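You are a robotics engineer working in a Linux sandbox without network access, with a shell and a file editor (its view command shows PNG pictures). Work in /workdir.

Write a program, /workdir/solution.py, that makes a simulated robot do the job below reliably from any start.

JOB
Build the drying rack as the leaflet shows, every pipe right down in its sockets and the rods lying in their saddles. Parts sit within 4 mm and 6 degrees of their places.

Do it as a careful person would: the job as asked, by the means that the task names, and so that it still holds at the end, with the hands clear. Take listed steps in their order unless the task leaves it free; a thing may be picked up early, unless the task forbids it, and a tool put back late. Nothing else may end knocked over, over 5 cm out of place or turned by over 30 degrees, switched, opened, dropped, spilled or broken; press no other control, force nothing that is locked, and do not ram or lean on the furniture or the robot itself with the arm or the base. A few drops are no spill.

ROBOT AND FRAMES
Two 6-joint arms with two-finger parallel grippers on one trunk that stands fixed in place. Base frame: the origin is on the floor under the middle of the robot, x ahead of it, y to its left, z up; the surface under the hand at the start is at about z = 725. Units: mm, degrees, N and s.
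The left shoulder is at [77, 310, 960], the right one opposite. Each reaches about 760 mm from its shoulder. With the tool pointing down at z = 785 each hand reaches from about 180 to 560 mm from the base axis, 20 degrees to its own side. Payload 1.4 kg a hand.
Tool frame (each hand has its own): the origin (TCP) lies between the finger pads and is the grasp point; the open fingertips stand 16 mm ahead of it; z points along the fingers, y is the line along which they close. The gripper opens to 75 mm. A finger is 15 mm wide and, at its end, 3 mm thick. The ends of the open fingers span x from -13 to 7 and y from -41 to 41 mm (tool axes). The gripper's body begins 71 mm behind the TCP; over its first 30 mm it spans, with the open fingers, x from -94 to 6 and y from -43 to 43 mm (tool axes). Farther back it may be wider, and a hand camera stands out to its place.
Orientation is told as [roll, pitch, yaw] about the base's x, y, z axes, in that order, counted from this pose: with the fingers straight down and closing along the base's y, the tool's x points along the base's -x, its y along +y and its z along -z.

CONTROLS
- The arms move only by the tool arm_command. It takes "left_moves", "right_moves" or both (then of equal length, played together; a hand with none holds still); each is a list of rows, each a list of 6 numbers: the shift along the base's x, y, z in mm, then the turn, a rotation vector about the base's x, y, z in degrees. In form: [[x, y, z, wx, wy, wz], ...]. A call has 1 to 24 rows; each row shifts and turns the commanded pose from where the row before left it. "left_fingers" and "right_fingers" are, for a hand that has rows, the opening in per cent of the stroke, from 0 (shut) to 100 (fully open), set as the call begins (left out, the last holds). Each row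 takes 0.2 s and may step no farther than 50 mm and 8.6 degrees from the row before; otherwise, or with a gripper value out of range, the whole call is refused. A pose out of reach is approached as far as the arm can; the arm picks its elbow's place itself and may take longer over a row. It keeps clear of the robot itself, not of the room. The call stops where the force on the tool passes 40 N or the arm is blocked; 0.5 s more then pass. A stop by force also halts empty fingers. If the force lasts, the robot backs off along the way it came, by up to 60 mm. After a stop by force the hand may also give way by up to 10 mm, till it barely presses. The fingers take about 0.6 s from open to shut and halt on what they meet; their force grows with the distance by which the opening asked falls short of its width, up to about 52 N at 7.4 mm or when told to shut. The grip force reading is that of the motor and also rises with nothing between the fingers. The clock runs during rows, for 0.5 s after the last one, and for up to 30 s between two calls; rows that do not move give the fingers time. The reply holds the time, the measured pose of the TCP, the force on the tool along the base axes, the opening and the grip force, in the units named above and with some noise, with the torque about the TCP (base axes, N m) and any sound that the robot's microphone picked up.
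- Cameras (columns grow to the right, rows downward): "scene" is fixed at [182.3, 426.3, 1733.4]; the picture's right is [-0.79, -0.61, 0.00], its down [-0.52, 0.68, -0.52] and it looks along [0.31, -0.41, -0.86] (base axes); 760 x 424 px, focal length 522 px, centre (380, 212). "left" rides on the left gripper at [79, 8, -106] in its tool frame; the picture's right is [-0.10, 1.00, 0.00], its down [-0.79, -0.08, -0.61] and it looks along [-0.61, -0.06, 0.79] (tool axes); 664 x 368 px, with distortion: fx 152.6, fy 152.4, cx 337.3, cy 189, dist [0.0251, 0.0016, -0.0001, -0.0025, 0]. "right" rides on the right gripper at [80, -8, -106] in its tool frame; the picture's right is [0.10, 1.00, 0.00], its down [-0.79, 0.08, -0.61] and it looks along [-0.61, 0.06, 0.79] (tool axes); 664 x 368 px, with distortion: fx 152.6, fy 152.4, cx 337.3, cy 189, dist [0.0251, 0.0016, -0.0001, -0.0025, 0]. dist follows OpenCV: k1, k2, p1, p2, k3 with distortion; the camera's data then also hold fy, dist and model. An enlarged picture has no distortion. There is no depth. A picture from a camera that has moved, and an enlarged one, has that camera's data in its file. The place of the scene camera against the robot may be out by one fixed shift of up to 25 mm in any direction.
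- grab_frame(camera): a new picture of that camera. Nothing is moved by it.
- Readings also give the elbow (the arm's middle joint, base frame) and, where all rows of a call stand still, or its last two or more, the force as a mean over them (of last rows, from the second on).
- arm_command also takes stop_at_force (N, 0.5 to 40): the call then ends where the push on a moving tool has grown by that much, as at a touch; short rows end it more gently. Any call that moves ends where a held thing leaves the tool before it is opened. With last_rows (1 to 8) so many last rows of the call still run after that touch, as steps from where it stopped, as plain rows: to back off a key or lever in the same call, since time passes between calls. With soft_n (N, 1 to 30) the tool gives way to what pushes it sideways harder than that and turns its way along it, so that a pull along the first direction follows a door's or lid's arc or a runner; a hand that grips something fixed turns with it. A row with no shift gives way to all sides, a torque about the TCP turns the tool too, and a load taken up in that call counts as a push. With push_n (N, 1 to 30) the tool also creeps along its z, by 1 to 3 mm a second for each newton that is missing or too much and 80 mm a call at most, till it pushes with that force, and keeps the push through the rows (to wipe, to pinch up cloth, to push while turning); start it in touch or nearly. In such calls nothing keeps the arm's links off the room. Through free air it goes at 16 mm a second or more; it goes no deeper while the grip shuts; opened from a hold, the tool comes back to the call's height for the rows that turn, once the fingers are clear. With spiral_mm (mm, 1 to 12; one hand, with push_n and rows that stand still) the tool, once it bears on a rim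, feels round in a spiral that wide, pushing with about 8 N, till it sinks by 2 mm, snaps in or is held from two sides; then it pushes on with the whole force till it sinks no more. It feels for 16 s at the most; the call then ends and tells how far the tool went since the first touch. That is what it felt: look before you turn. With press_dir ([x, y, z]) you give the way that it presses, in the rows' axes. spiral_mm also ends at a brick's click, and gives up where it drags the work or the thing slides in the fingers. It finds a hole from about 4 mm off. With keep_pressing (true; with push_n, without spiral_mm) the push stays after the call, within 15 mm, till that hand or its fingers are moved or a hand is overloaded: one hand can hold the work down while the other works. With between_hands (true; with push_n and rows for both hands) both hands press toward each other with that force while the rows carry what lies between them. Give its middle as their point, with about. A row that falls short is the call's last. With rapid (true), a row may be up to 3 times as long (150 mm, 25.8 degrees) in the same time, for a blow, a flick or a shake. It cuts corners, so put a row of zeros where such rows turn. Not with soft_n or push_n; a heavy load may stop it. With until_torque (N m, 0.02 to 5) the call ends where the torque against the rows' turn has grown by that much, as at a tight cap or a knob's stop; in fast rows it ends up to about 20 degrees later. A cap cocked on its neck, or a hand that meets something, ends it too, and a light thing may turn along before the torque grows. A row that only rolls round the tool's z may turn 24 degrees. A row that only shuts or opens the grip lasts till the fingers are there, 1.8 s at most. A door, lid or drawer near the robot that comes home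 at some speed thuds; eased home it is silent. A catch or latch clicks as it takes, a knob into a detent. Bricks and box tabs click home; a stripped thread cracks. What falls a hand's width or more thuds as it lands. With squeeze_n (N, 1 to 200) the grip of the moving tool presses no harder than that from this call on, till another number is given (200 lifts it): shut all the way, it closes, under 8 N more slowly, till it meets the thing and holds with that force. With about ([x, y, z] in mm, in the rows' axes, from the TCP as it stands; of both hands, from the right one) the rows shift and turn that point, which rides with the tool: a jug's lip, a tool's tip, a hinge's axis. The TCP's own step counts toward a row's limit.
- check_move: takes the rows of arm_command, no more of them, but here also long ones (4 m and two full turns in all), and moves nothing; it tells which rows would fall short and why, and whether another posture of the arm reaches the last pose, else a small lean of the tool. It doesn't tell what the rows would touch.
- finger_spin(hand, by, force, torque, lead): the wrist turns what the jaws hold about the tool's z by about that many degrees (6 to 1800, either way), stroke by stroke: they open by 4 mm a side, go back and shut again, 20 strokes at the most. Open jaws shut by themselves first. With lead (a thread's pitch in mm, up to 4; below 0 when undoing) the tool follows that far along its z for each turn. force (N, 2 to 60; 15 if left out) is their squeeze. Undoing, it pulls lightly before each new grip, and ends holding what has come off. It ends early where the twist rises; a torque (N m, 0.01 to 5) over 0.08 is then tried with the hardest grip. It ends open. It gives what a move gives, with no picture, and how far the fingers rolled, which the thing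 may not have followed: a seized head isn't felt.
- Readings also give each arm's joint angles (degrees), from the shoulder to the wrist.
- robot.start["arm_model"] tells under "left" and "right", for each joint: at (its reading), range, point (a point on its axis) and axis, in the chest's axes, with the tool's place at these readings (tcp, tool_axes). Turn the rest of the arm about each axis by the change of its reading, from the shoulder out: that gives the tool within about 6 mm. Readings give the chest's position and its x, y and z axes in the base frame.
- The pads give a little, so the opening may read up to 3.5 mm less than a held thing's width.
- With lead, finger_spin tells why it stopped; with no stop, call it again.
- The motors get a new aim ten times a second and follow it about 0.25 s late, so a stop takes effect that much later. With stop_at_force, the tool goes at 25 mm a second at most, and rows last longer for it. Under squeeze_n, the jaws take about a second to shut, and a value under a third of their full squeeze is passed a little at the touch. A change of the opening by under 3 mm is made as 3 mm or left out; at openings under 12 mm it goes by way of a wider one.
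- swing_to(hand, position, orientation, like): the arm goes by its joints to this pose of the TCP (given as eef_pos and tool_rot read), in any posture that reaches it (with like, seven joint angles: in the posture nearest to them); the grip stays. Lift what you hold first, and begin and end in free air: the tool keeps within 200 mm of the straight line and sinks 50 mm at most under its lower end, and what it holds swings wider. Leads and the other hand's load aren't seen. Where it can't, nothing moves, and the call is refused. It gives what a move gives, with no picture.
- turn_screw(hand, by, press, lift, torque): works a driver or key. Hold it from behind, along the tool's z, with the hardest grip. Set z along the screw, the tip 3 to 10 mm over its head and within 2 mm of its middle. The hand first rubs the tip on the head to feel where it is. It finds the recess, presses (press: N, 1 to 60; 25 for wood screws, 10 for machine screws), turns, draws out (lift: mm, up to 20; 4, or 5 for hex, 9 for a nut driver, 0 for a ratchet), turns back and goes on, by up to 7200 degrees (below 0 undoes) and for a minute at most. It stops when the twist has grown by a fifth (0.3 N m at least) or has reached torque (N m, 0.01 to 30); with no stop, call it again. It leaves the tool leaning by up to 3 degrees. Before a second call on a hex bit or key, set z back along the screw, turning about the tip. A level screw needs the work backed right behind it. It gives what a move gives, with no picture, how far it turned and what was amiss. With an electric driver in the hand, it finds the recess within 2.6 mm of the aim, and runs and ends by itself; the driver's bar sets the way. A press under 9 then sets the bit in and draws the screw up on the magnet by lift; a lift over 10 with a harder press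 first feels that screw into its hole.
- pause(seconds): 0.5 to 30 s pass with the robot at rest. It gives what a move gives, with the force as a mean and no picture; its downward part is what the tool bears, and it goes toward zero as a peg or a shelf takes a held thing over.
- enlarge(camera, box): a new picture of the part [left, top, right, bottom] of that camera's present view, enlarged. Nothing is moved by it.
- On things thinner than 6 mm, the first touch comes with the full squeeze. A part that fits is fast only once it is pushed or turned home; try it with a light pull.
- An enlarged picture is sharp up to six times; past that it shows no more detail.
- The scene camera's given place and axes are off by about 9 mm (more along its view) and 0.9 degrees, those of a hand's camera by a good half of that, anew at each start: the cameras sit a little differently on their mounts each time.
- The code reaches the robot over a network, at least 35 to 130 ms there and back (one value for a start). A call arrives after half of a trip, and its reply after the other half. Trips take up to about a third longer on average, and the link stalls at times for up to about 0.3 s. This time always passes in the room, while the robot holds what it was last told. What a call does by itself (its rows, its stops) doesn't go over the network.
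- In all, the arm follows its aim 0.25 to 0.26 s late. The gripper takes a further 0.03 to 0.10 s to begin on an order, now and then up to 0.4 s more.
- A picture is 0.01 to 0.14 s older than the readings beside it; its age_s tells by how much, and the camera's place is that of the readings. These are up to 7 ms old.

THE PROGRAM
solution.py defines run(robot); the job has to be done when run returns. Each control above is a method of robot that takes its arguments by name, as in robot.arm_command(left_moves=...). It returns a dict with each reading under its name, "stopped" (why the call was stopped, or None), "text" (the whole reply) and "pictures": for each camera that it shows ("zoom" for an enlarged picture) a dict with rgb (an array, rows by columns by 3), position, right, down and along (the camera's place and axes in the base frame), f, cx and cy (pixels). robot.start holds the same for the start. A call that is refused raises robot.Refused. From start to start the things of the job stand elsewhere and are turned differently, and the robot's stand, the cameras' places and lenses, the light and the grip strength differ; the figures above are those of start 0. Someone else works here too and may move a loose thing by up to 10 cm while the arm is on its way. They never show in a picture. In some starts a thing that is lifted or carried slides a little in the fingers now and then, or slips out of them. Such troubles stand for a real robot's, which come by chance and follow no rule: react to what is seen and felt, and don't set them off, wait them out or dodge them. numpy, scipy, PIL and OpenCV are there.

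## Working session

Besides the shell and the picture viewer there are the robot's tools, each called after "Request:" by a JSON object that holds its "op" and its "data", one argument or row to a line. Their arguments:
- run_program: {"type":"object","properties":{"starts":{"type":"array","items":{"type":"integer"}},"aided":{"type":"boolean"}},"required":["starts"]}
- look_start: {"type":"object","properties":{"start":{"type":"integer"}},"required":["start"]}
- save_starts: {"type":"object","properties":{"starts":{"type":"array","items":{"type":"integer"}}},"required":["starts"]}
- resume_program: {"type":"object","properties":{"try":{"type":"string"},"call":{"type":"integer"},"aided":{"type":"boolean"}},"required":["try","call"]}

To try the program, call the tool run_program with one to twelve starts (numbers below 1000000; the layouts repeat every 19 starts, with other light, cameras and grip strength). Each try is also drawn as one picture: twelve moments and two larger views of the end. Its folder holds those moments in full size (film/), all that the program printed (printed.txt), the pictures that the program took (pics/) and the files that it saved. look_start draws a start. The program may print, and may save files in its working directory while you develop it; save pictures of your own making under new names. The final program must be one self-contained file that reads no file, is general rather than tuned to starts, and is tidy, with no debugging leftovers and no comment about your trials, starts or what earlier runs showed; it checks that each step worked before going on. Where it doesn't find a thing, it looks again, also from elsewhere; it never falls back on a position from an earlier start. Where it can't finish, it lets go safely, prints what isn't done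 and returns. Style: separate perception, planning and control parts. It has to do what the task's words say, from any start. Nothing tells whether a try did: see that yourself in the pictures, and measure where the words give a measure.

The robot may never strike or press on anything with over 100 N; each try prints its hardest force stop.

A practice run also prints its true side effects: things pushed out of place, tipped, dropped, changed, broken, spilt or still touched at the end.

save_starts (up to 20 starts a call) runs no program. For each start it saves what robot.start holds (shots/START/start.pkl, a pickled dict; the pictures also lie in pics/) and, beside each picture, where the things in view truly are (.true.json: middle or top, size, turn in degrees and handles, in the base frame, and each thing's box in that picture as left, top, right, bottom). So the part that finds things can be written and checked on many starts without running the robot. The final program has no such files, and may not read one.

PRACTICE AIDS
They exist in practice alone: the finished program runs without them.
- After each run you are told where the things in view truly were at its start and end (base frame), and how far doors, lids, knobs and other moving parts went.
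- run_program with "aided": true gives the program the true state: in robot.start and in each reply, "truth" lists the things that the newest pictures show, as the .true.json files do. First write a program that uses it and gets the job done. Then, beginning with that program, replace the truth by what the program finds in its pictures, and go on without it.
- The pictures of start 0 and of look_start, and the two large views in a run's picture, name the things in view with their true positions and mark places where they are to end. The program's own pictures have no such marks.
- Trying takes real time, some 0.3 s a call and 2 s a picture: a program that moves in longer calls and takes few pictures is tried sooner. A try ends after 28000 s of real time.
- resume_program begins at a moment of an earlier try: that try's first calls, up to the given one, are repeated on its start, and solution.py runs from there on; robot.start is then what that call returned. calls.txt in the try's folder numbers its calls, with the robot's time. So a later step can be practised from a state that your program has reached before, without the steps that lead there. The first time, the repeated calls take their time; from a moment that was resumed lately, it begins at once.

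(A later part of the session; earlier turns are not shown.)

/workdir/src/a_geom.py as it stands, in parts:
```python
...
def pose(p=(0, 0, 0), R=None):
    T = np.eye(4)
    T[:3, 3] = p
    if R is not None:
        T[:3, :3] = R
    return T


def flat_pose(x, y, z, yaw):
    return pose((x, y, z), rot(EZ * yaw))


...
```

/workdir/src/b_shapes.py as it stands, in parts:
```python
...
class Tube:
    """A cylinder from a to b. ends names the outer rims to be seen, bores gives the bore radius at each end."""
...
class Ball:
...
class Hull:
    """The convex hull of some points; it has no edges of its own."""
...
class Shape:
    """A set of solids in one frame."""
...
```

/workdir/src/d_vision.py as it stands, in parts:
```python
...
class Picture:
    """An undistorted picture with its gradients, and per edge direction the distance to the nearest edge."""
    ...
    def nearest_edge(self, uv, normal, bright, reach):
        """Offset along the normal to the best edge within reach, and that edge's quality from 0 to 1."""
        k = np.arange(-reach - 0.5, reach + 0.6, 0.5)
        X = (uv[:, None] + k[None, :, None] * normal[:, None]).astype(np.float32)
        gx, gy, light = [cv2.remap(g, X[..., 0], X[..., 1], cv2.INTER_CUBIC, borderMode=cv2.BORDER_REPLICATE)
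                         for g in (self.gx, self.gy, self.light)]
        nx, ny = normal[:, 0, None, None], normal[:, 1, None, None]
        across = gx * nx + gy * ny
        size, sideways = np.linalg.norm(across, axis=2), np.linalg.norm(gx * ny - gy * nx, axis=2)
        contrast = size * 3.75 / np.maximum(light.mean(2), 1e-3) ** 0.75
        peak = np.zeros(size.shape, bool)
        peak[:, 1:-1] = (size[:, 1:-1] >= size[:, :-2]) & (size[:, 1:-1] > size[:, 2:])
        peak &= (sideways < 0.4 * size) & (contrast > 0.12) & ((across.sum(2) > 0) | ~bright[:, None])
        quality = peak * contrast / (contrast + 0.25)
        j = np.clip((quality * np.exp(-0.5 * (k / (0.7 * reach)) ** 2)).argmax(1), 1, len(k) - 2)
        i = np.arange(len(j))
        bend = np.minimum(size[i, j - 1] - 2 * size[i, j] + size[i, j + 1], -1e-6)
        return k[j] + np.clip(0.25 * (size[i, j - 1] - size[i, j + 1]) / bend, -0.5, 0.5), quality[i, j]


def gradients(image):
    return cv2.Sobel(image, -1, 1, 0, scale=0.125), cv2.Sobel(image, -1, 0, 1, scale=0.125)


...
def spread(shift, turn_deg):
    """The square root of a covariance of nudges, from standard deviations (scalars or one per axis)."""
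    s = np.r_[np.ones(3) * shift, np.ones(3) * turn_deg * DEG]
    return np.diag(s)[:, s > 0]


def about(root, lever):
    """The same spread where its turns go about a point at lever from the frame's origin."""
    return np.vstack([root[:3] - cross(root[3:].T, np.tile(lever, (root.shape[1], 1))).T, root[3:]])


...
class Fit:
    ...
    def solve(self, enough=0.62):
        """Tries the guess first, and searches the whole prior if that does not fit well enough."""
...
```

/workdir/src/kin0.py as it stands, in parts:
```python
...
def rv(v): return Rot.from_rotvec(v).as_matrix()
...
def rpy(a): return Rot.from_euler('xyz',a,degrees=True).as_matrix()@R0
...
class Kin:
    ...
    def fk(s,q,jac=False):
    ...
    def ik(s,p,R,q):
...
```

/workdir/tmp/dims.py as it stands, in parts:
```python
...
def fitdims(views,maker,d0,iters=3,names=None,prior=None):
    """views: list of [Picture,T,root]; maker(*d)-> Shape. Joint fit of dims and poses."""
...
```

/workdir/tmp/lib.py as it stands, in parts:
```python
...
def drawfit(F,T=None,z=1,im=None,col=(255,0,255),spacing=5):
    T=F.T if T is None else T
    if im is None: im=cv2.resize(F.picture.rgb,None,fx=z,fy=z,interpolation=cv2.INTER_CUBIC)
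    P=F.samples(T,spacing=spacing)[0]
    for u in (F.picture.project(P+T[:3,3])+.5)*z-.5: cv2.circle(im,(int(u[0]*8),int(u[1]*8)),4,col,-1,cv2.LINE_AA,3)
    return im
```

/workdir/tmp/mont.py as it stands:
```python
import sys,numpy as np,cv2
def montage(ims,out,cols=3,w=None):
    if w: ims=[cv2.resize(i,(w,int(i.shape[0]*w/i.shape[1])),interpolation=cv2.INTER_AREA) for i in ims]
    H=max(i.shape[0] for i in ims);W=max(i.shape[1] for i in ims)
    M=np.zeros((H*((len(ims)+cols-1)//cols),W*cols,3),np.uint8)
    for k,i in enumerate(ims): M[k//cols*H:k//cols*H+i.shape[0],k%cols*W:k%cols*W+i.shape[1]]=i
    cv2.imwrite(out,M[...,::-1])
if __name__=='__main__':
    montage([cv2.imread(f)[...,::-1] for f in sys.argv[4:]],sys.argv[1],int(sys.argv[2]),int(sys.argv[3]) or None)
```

View /workdir/tmp/a.png

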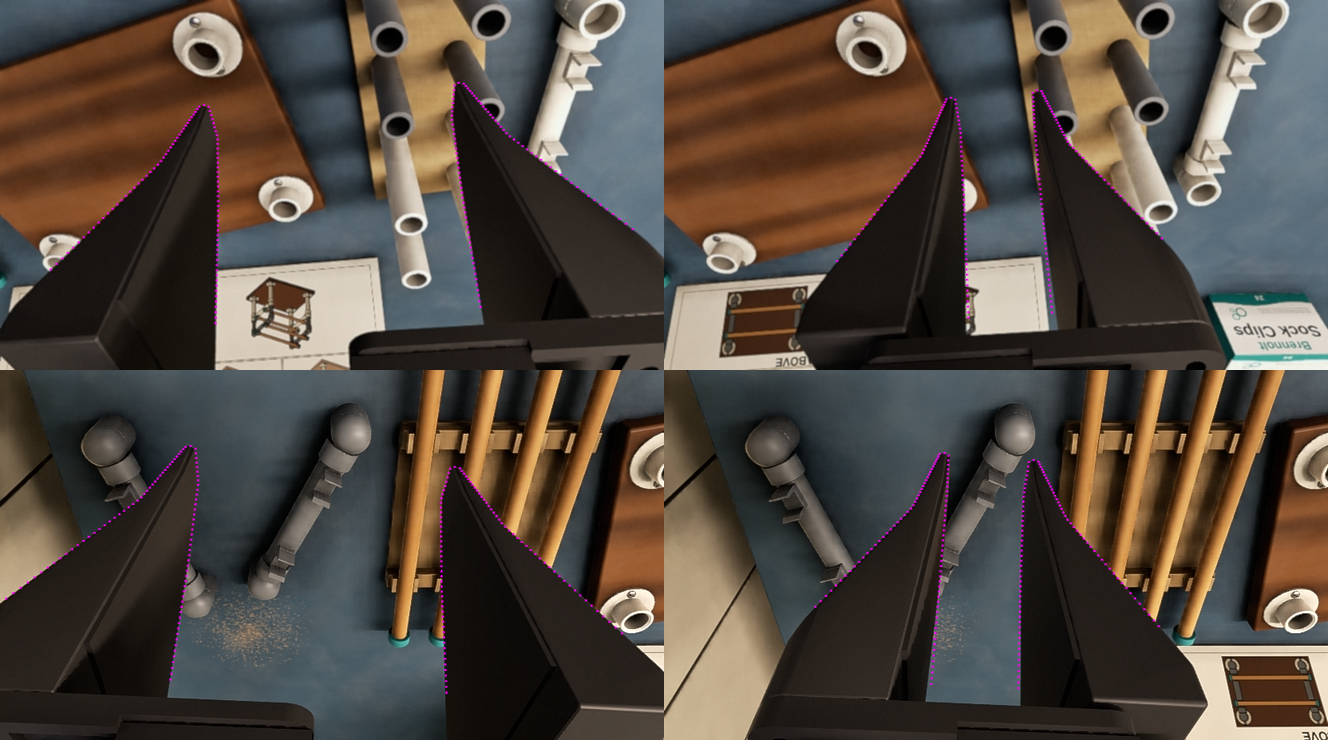

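```bash
cd /workdir
cat > tmp/an8.py <<'EOF'
exec(open('tmp/dims.py').read().split("if __name__=='__main__':\n    res")[0])
import json
sys.path.insert(0,'src');from kin0 import rpy
def saddles(ys,gap,th,hx,top,zb=33):
    return [Box((-hx,min(a,b),zb),(hx,max(a,b),top)) for c in(-ys,ys) for s in(-1,1) for a,b in [(c+s*gap,c+s*(gap+th))]]
def tee(ro,ri,zb,rb,yc,rc,ys,gap,th,hx,top):
    S=[Tube((0,-yc,zb),(0,yc,zb),rb,(False,False),bright=1)]
    for s in(-1,1): S+=[Tube((0,80*s,0),(0,80*s,50),ro,bores=(ri,ri),bright=1),Tube((0,80*s,zb),(0,yc*s,zb),rc,(False,True),bright=1)]
    return Shape(*S,*saddles(ys,gap,th,hx,top))
def elbow(ro,rball,zb,rb,yc,rc,ys,gap,th,hx,top):
    S=[Tube((0,-yc,zb),(0,yc,zb),rb,(False,False))]
    for s in(-1,1): S+=[Tube((0,80*s,0),(0,80*s,zb),ro,(True,False)),Ball((0,80*s,zb),rball),Tube((0,80*s,zb),(0,yc*s,zb),rc,(False,True))]
    return Shape(*S,*saddles(ys,gap,th,hx,top))
def rods(r,rc,xi,xo,pitch):
    S=[]
    for k in range(4):
        y=(k-1.5)*pitch
        S+=[Tube((-xi,y,23),(xi,y,23),r,(False,False),bright=1)]+[Tube((s*xi,y,23),(s*xo,y,23),rc) for s in(-1,1)]
    return Shape(*S)
def block(rl,ri,rs,ris,hx,hy,t):
    return Shape(Box((-hx,-hy,0),(hx,hy,t)),*[Tube((x,y,12),(x,y,127 if x>0 else 97),rl if x>0 else rs,(False,True),(0,ri if x>0 else ris),bright=x>0) for x in(-90,-30,30,90) for y in(-28,28)])
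def fing(w):
    return Shape(*[Hull([(x,s*(w/2+y),z) for x,y,z in [(-8,0,18),(5,0,18),(5,3,18),(-45,0,-35),(6,0,-65),(6,26,-60),(-60,26,-65),(-60,0,-65)]]) for s in(-1,1)])
st,log=pickle.load(open('runs/005_start9/log.pkl','rb'))
def loadpng(n):
    d=json.load(open(n+'.json'));d['rgb']=cv2.imread(n+'.png')[...,::-1].copy();return d
sc=[dict(pic=loadpng(f'runs/002_start9/pics/0{i:02d}_zoom'),hand='scene',tag=t) for i,t in((6,'tee'),(10,'tee'),(8,'elbow'),(8,'rod'),(6,'block'),(9,'block'))]
ims=[]
for tag,mk,d0,poses in (('tee',tee,[14.5,11,25,10.65,55,14.5,40,8.5,2.5,7,50],[(258,374,9)]),('elbow',elbow,[14.5,14.5,25,10.65,55,14.5,40,8.5,2.5,7,50],[(471,-312,63),(485,-433,-75)]),
   ('rod',rods,[8,10.5,130,142,40],[(480,-162,0)]),('block',block,[10.65,7.8,10.65,7.8,115,50,12],[(451,358.5,2)])):
    views=[]
    for l in log+sc:
        if l['tag']!=tag: continue
        p=Picture(l['pic']);h=l['hand']
        bl=[] if h=='scene' else [(fing(l['r'][h+'_width']),inv(p.read)@pose(l['r'][h+'_eef_pos'],rpy(l['r'][h+'_tool_rot'])),4)]
        for x,y,a in poses:
            G=inv(p.read)@flat_pose(x,y,725,a*DEG)
            F=Fit(p,[(mk(*d0),np.eye(4))],G,about(spread(14,1) if h=='scene' else spread(7,3.3),-G[:3,3]+(0,0,100*(h!='scene'))),bl).solve(.9)
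            print(tag,h,round(F.score,2),F.count,end='; ')
            if F.score>.38 and F.count>100: views.append([p,F.T,spread(5,2),bl])
    print();d=fitdims(views,mk,d0,4)
    for v in views[1:2]+views[-1:]: ims.append(drawfit(Fit(v[0],[(mk(*d),np.eye(4))],v[1],v[2],v[3]),spacing=3))
montage(ims,'tmp/a.png',2)
EOF
python3 tmp/an8.py
```

```text
tee left 0.5 203; tee left 0.42 196; tee left 0.53 206; tee left 0.42 186; tee scene 0.61 215; tee scene 0.56 649; 
0.513 [14.5  11.01 26.07 10.62 54.53 14.32 40.04  8.52  2.45  7.21 50.89] +- [0.03 0.04 0.32 0.03 0.22 0.14 0.08 0.08 0.16 0.21 0.32]
0.534 [14.52 11.02 26.61 10.61 54.15 13.98 40.09  8.49  2.58  7.46 51.39] +- [0.03 0.04 0.3  0.03 0.19 0.17 0.06 0.07 0.14 0.2  0.24]
0.557 [14.53 11.02 27.15 10.61 53.68 13.42 40.1   8.47  2.69  7.62 51.71] +- [0.03 0.04 0.29 0.03 0.18 0.14 0.05 0.06 0.12 0.16 0.22]
0.597 [14.55 11.02 27.48 10.61 53.4  13.25 40.11  8.46  2.81  7.67 51.85] +- [0.03 0.04 0.27 0.03 0.12 0.06 0.05 0.06 0.11 0.15 0.23]
elbow right 0.54 166; elbow right 0.58 86; elbow right 0.45 158; elbow right 0.54 139; elbow right 0.5 176; elbow right 0.26 120; elbow right 0.43 185; elbow right 0.5 94; elbow right 0.51 133; elbow right 0.52 169; elbow right 0.39 142; elbow right 0.55 190; elbow right 0.61 113; elbow right 0.34 181; elbow right 0.39 160; elbow right 0.45 154; elbow scene 0.52 166; elbow scene 0.48 158; 
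0.501 [14.43 14.69 25.   10.66 54.63 14.29 39.92  8.68  2.19  7.15 50.46] +- [0.09 0.1  0.3  0.04 0.16 0.09 0.11 0.1  0.14 0.17 0.39]
0.515 [14.42 14.77 25.   10.67 54.36 14.08 39.84  8.79  2.    7.19 50.79] +- [0.09 0.1  0.3  0.04 0.15 0.09 0.1  0.09 0.13 0.16 0.39]
0.533 [14.41 14.84 25.02 10.68 54.13 13.75 39.78  8.9   1.83  7.24 51.08] +- [0.09 0.09 0.31 0.04 0.14 0.09 0.1  0.1  0.13 0.16 0.39]
0.56 [14.41 14.86 24.99 10.68 53.91 13.43 39.7   9.01  1.68  7.31 51.27] +- [0.09 0.1  0.33 0.04 0.13 0.08 0.1  0.1  0.13 0.16 0.4 ]
rod right 0.42 410; rod right 0.48 510; rod right 0.33 546; rod right 0.44 577; rod scene 0.37 677; 
0.446 [  8.16  10.35 130.27 141.37  40.16] +- [0.08 0.21 0.97 1.07 0.31]
0.473 [  8.27   9.99 130.4  141.22  40.22] +- [0.08 0.22 0.94 1.01 0.31]
0.487 [  8.34   9.51 130.44 141.31  40.24] +- [0.08 0.2  0.94 1.01 0.31]
0.508 [  8.4    9.27 130.38 141.29  40.33] +- [0.08 0.17 0.93 1.01 0.31]
block left 0.76 435; block left 0.74 444; block left 0.77 461; block scene 0.8 555; block scene 0.8 828; 
0.774 [ 10.75   7.7   10.47   7.7  114.7   49.75  12.08] +- [0.02 0.04 0.03 0.04 0.15 0.09 0.41]
0.796 [ 10.75   7.7   10.45   7.71 114.68  49.73  12.15] +- [0.02 0.04 0.03 0.04 0.15 0.07 0.4 ]
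0.797 [ 10.75   7.7   10.46   7.71 114.68  49.73  12.14] +- [0.02 0.04 0.03 0.04 0.15 0.07 0.4 ]
0.797 [ 10.75   7.7   10.46   7.71 114.68  49.73  12.14] +- [0.02 0.04 0.03 0.04 0.15 0.07 0.4 ]
```

View /workdir/tmp/a.png

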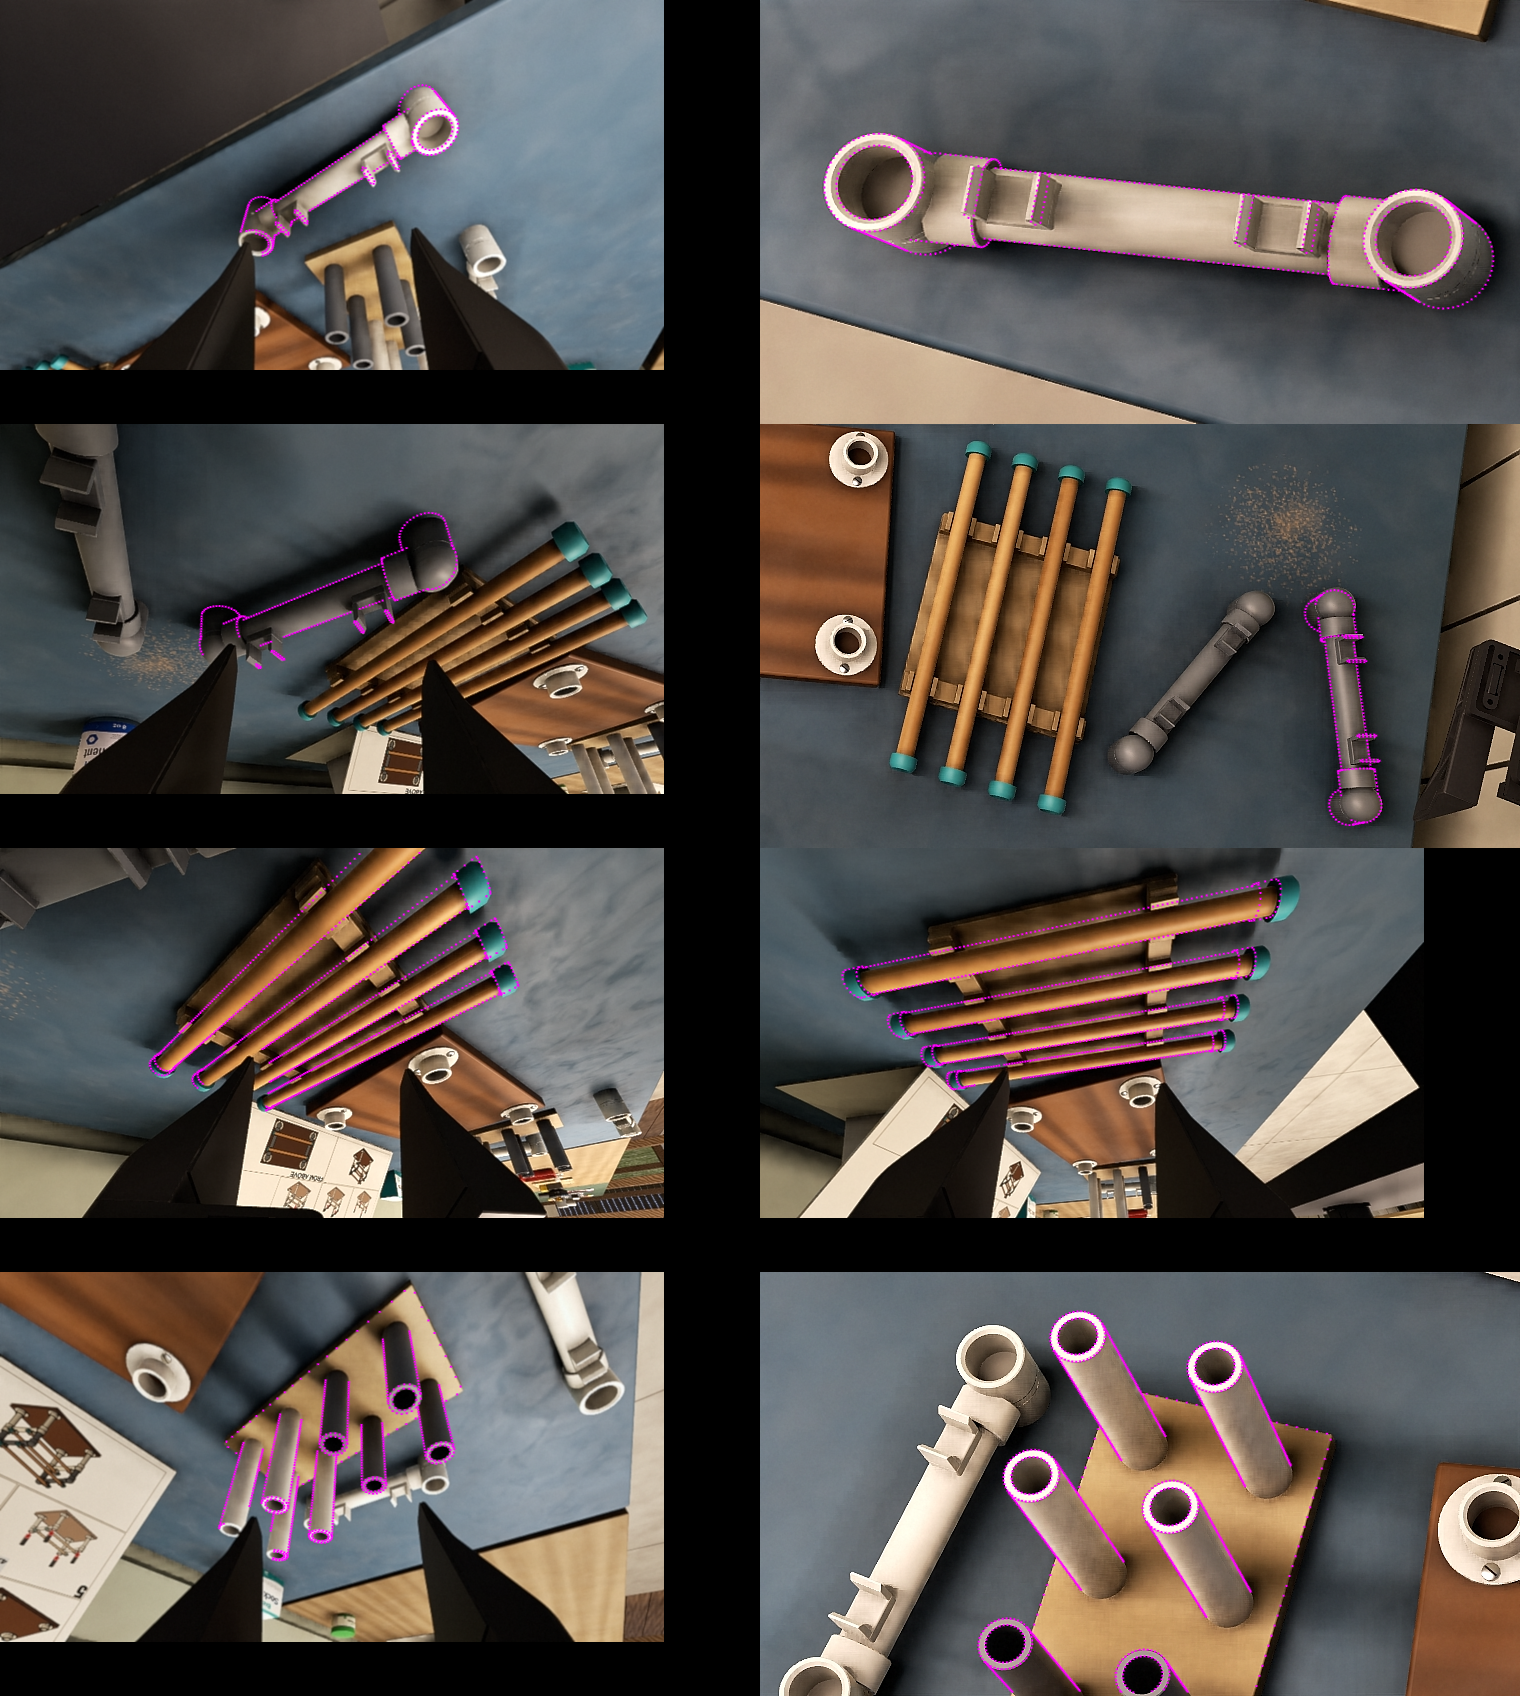

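```bash
cd /workdir; python3 - <<'EOF'
s=open('src/d_vision.py').read()
a=s.index("        k = np.arange(-reach - 0.5");b=s.index("def gradients")
s=s[:a]+'''        k = np.arange(-reach - 3, reach + 3.1, 0.5)
        X = (uv[:, None] + k[None, :, None] * normal[:, None]).astype(np.float32)
        gx, gy, light = [cv2.remap(g, X[..., 0], X[..., 1], cv2.INTER_CUBIC, borderMode=cv2.BORDER_REPLICATE)
                         for g in (self.gx, self.gy, self.light)]
        nx, ny = normal[:, 0, None, None], normal[:, 1, None, None]
        across, sideways = gx * nx + gy * ny, np.linalg.norm(gx * ny - gy * nx, axis=2)
        size = np.linalg.norm(across, axis=2)
        here, before, after = size[:, 6:-6], size[:, 5:-7], size[:, 7:-5]
        shading = np.maximum((across[:, 6:-6] * (across[:, :-12] + across[:, 12:])).sum(2) / (2 * here + 1e-9), 0)
        contrast = np.maximum(here - shading, 0) * 3.75 / np.maximum(light[:, 6:-6].mean(2), 1e-3) ** 0.75
        peak = (here >= before) & (here > after) & (sideways[:, 6:-6] < 0.45 * here) & (contrast > 0.09)
        quality = (peak & ((across[:, 6:-6].sum(2) > 0) | ~bright[:, None])) * contrast / (contrast + 0.2)
        k = k[6:-6]
        best = np.arange(len(uv)), (quality * np.exp(-0.5 * (k / (0.7 * reach)) ** 2)).argmax(1)
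        bend = np.minimum(before[best] - 2 * here[best] + after[best], -1e-9)
        return k[best[1]] + np.clip(0.25 * (before[best] - after[best]) / bend, -0.5, 0.5), quality[best]


'''+s[b:]
open('src/d_vision.py','w').write(s)
s=open('tmp/an8.py').read()
s=s.replace("def tee(ro,ri,zb,rb,yc,rc,ys,gap,th,hx,top):","def tee(ro,ri,zb,rb,yc,rc,ys,gap,th,hx,H,top=50):").replace("(0,80*s,50),ro","(0,80*s,H),ro")
s=s.replace("def elbow(ro,rball,zb,rb,yc,rc,ys,gap,th,hx,top):","def elbow(ro,rball,zb,rb,yc,rc,ys,gap,th,hx,top=50):")
s=s.replace("[14.5,11,25,10.65,55,14.5,40,8.5,2.5,7,50],[(258","[14.55,11,24,10.65,53.2,13.2,40,8.5,2.8,7.7,47],[(258").replace("[14.5,14.5,25,10.65,55,14.5,40,8.5,2.5,7,50]","[14.55,14.7,23.5,10.65,53.2,13.2,40,8.5,2.8,7.7]")
s=s.replace("[8,10.5,130,142,40]","[7,9.5,131,141,40]").replace("fitdims(views,mk,d0,4)","fitdims(views,mk,d0,8)").replace(",('block',block,[10.65,7.8,10.65,7.8,115,50,12],[(451,358.5,2)])","")
s=s.replace("    for v in views[1:2]+views[-1:]: ims.append","    for v in (views[:4] if tag=='rod' else []): ims.append")
open('tmp/an8.py','w').write(s)
EOF
python3 tmp/an8.py | awk '/^[a-z]/{print;n=0;next}{n++; if(n%4==0)print}'
```

```text
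tee left 0.61 197; tee left 0.56 195; tee left 0.59 200; tee left 0.49 187; tee scene 0.67 220; tee scene 0.69 644; 
0.618 [14.58 10.98 25.32 10.59 53.28 13.22 40.11  8.41  2.74  7.62 47.44] +- [0.03 0.03 0.29 0.03 0.09 0.05 0.06 0.08 0.11 0.13 0.22]
0.617 [14.59 10.98 25.51 10.59 53.27 13.22 40.15  8.51  2.74  7.64 47.66] +- [0.03 0.03 0.29 0.03 0.09 0.05 0.05 0.06 0.11 0.14 0.21]
elbow right 0.61 163; elbow right 0.62 94; elbow right 0.52 165; elbow right 0.66 135; elbow right 0.61 176; elbow right 0.26 112; elbow right 0.53 187; elbow right 0.62 101; elbow right 0.59 129; elbow right 0.63 166; elbow right 0.52 142; elbow right 0.58 193; elbow right 0.68 123; elbow right 0.37 188; elbow right 0.51 153; elbow right 0.54 156; elbow scene 0.6 170; elbow scene 0.64 152; 
0.636 [14.61 15.04 22.14 10.71 53.38 13.27 39.97  8.99  1.7   7.07] +- [0.08 0.08 0.16 0.03 0.1  0.06 0.08 0.08 0.1  0.12]
0.642 [14.63 15.12 22.04 10.72 53.39 13.28 39.98  9.09  1.59  6.92] +- [0.08 0.08 0.15 0.03 0.1  0.06 0.09 0.07 0.1  0.11]
rod right 0.48 402; rod right 0.48 508; rod right 0.59 524; rod right 0.46 576; rod scene 0.41 664; 
0.507 [  6.9   10.34 131.11 139.96  40.09] +- [0.05 0.09 0.52 0.55 0.16]
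0.506 [  6.9   10.34 131.16 139.92  40.11] +- [0.05 0.09 0.52 0.55 0.16]
```

View /workdir/tmp/a.png

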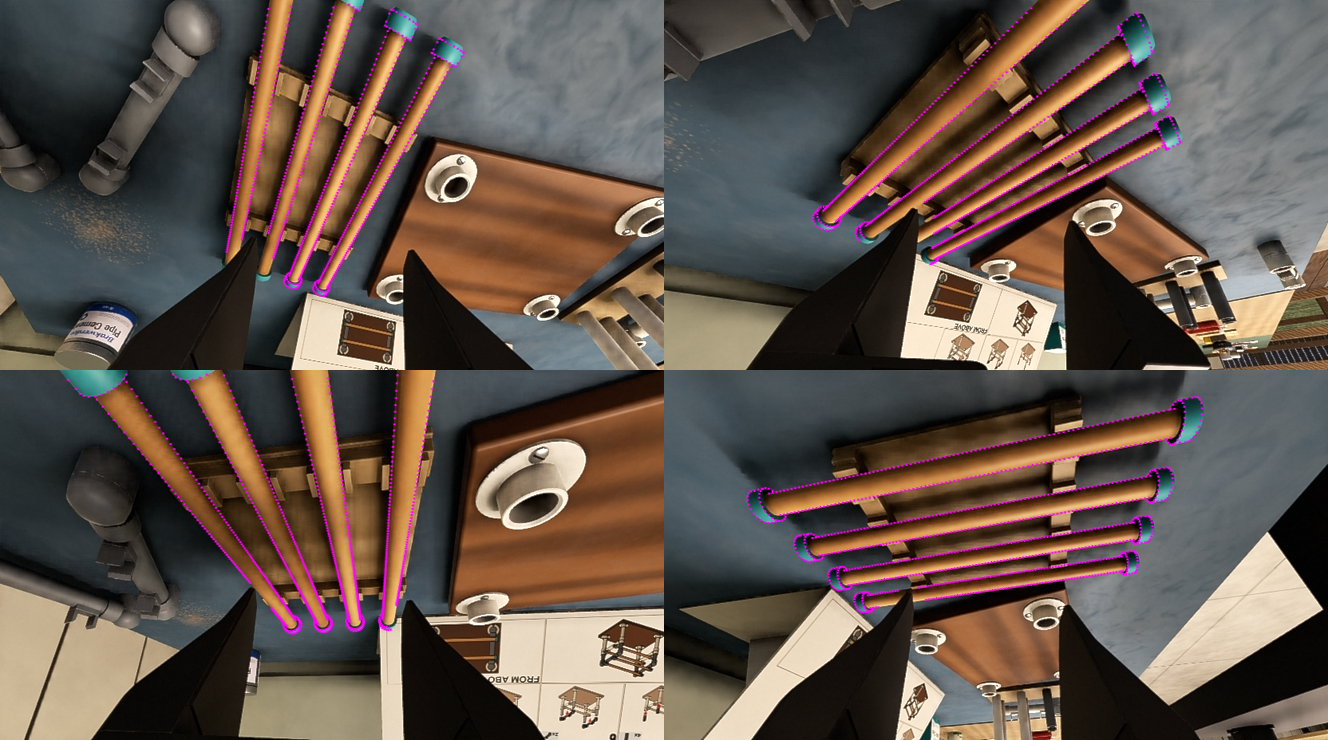

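```bash
cd /workdir
cat > tmp/an9.py <<'EOF'
import sys;sys.path.insert(0,'src')
from kin0 import *
import pickle
np.set_printoptions(precision=2,suppress=True,linewidth=200)
st=pickle.load(open('shots/9/start.pkl','rb'));log=pickle.load(open('runs/003_start9/log.pkl','rb'))
K=Kin(st,'left')
p=np.array(st['left_eef_pos']);R=rpy(st['left_tool_rot']);X=[];Y=[]
for i,(rows,k,r) in enumerate(log):
    for w in rows:
        p=p+w[:3];R=rv(np.radians(w[3:]))@R
    q=np.radians(np.array(r['left_joint angles'])[J])
    qc,e=K.ik(p,R,q);Jm=K.fk(q,True)[2]
    X.append(qc-q);Y.append(Jm.T@np.r_[np.array(r['left_force'])/1000,r['left_torque']])
X=np.array(X);Y=np.array(Y)
for j in range(6):
    a=np.polyfit(X[:,j],Y[:,j],1);print(j,a,np.std(Y[:,j]-np.polyval(a,X[:,j])),np.std(Y[:,j]))
EOF
python3 tmp/an9.py; python3 - <<'EOF'
import cv2,sys
sys.path.insert(0,'/workdir/tmp')
from mont import montage
montage([cv2.imread(f'/workdir/shots/{i}/pics/000_scene.png')[...,::-1] for i in (12,14,16,17)],'/workdir/tmp/a.png',2)
EOF
```

```text
0 [-9.03 -0.02] 0.24879356114996237 0.25142452361785844
1 [4.12 0.04] 0.2889040876430584 0.2951176297526045
2 [-31.12  -0.15] 0.25637020567397395 0.49222286409304744
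3 [10.79  0.02] 0.28189299195634954 0.31540892186497127
4 [1.59 0.  ] 0.08450283296031673 0.08538270346621281
5 [-1.58  0.  ] 0.031431968955550366 0.0340426498356705
```

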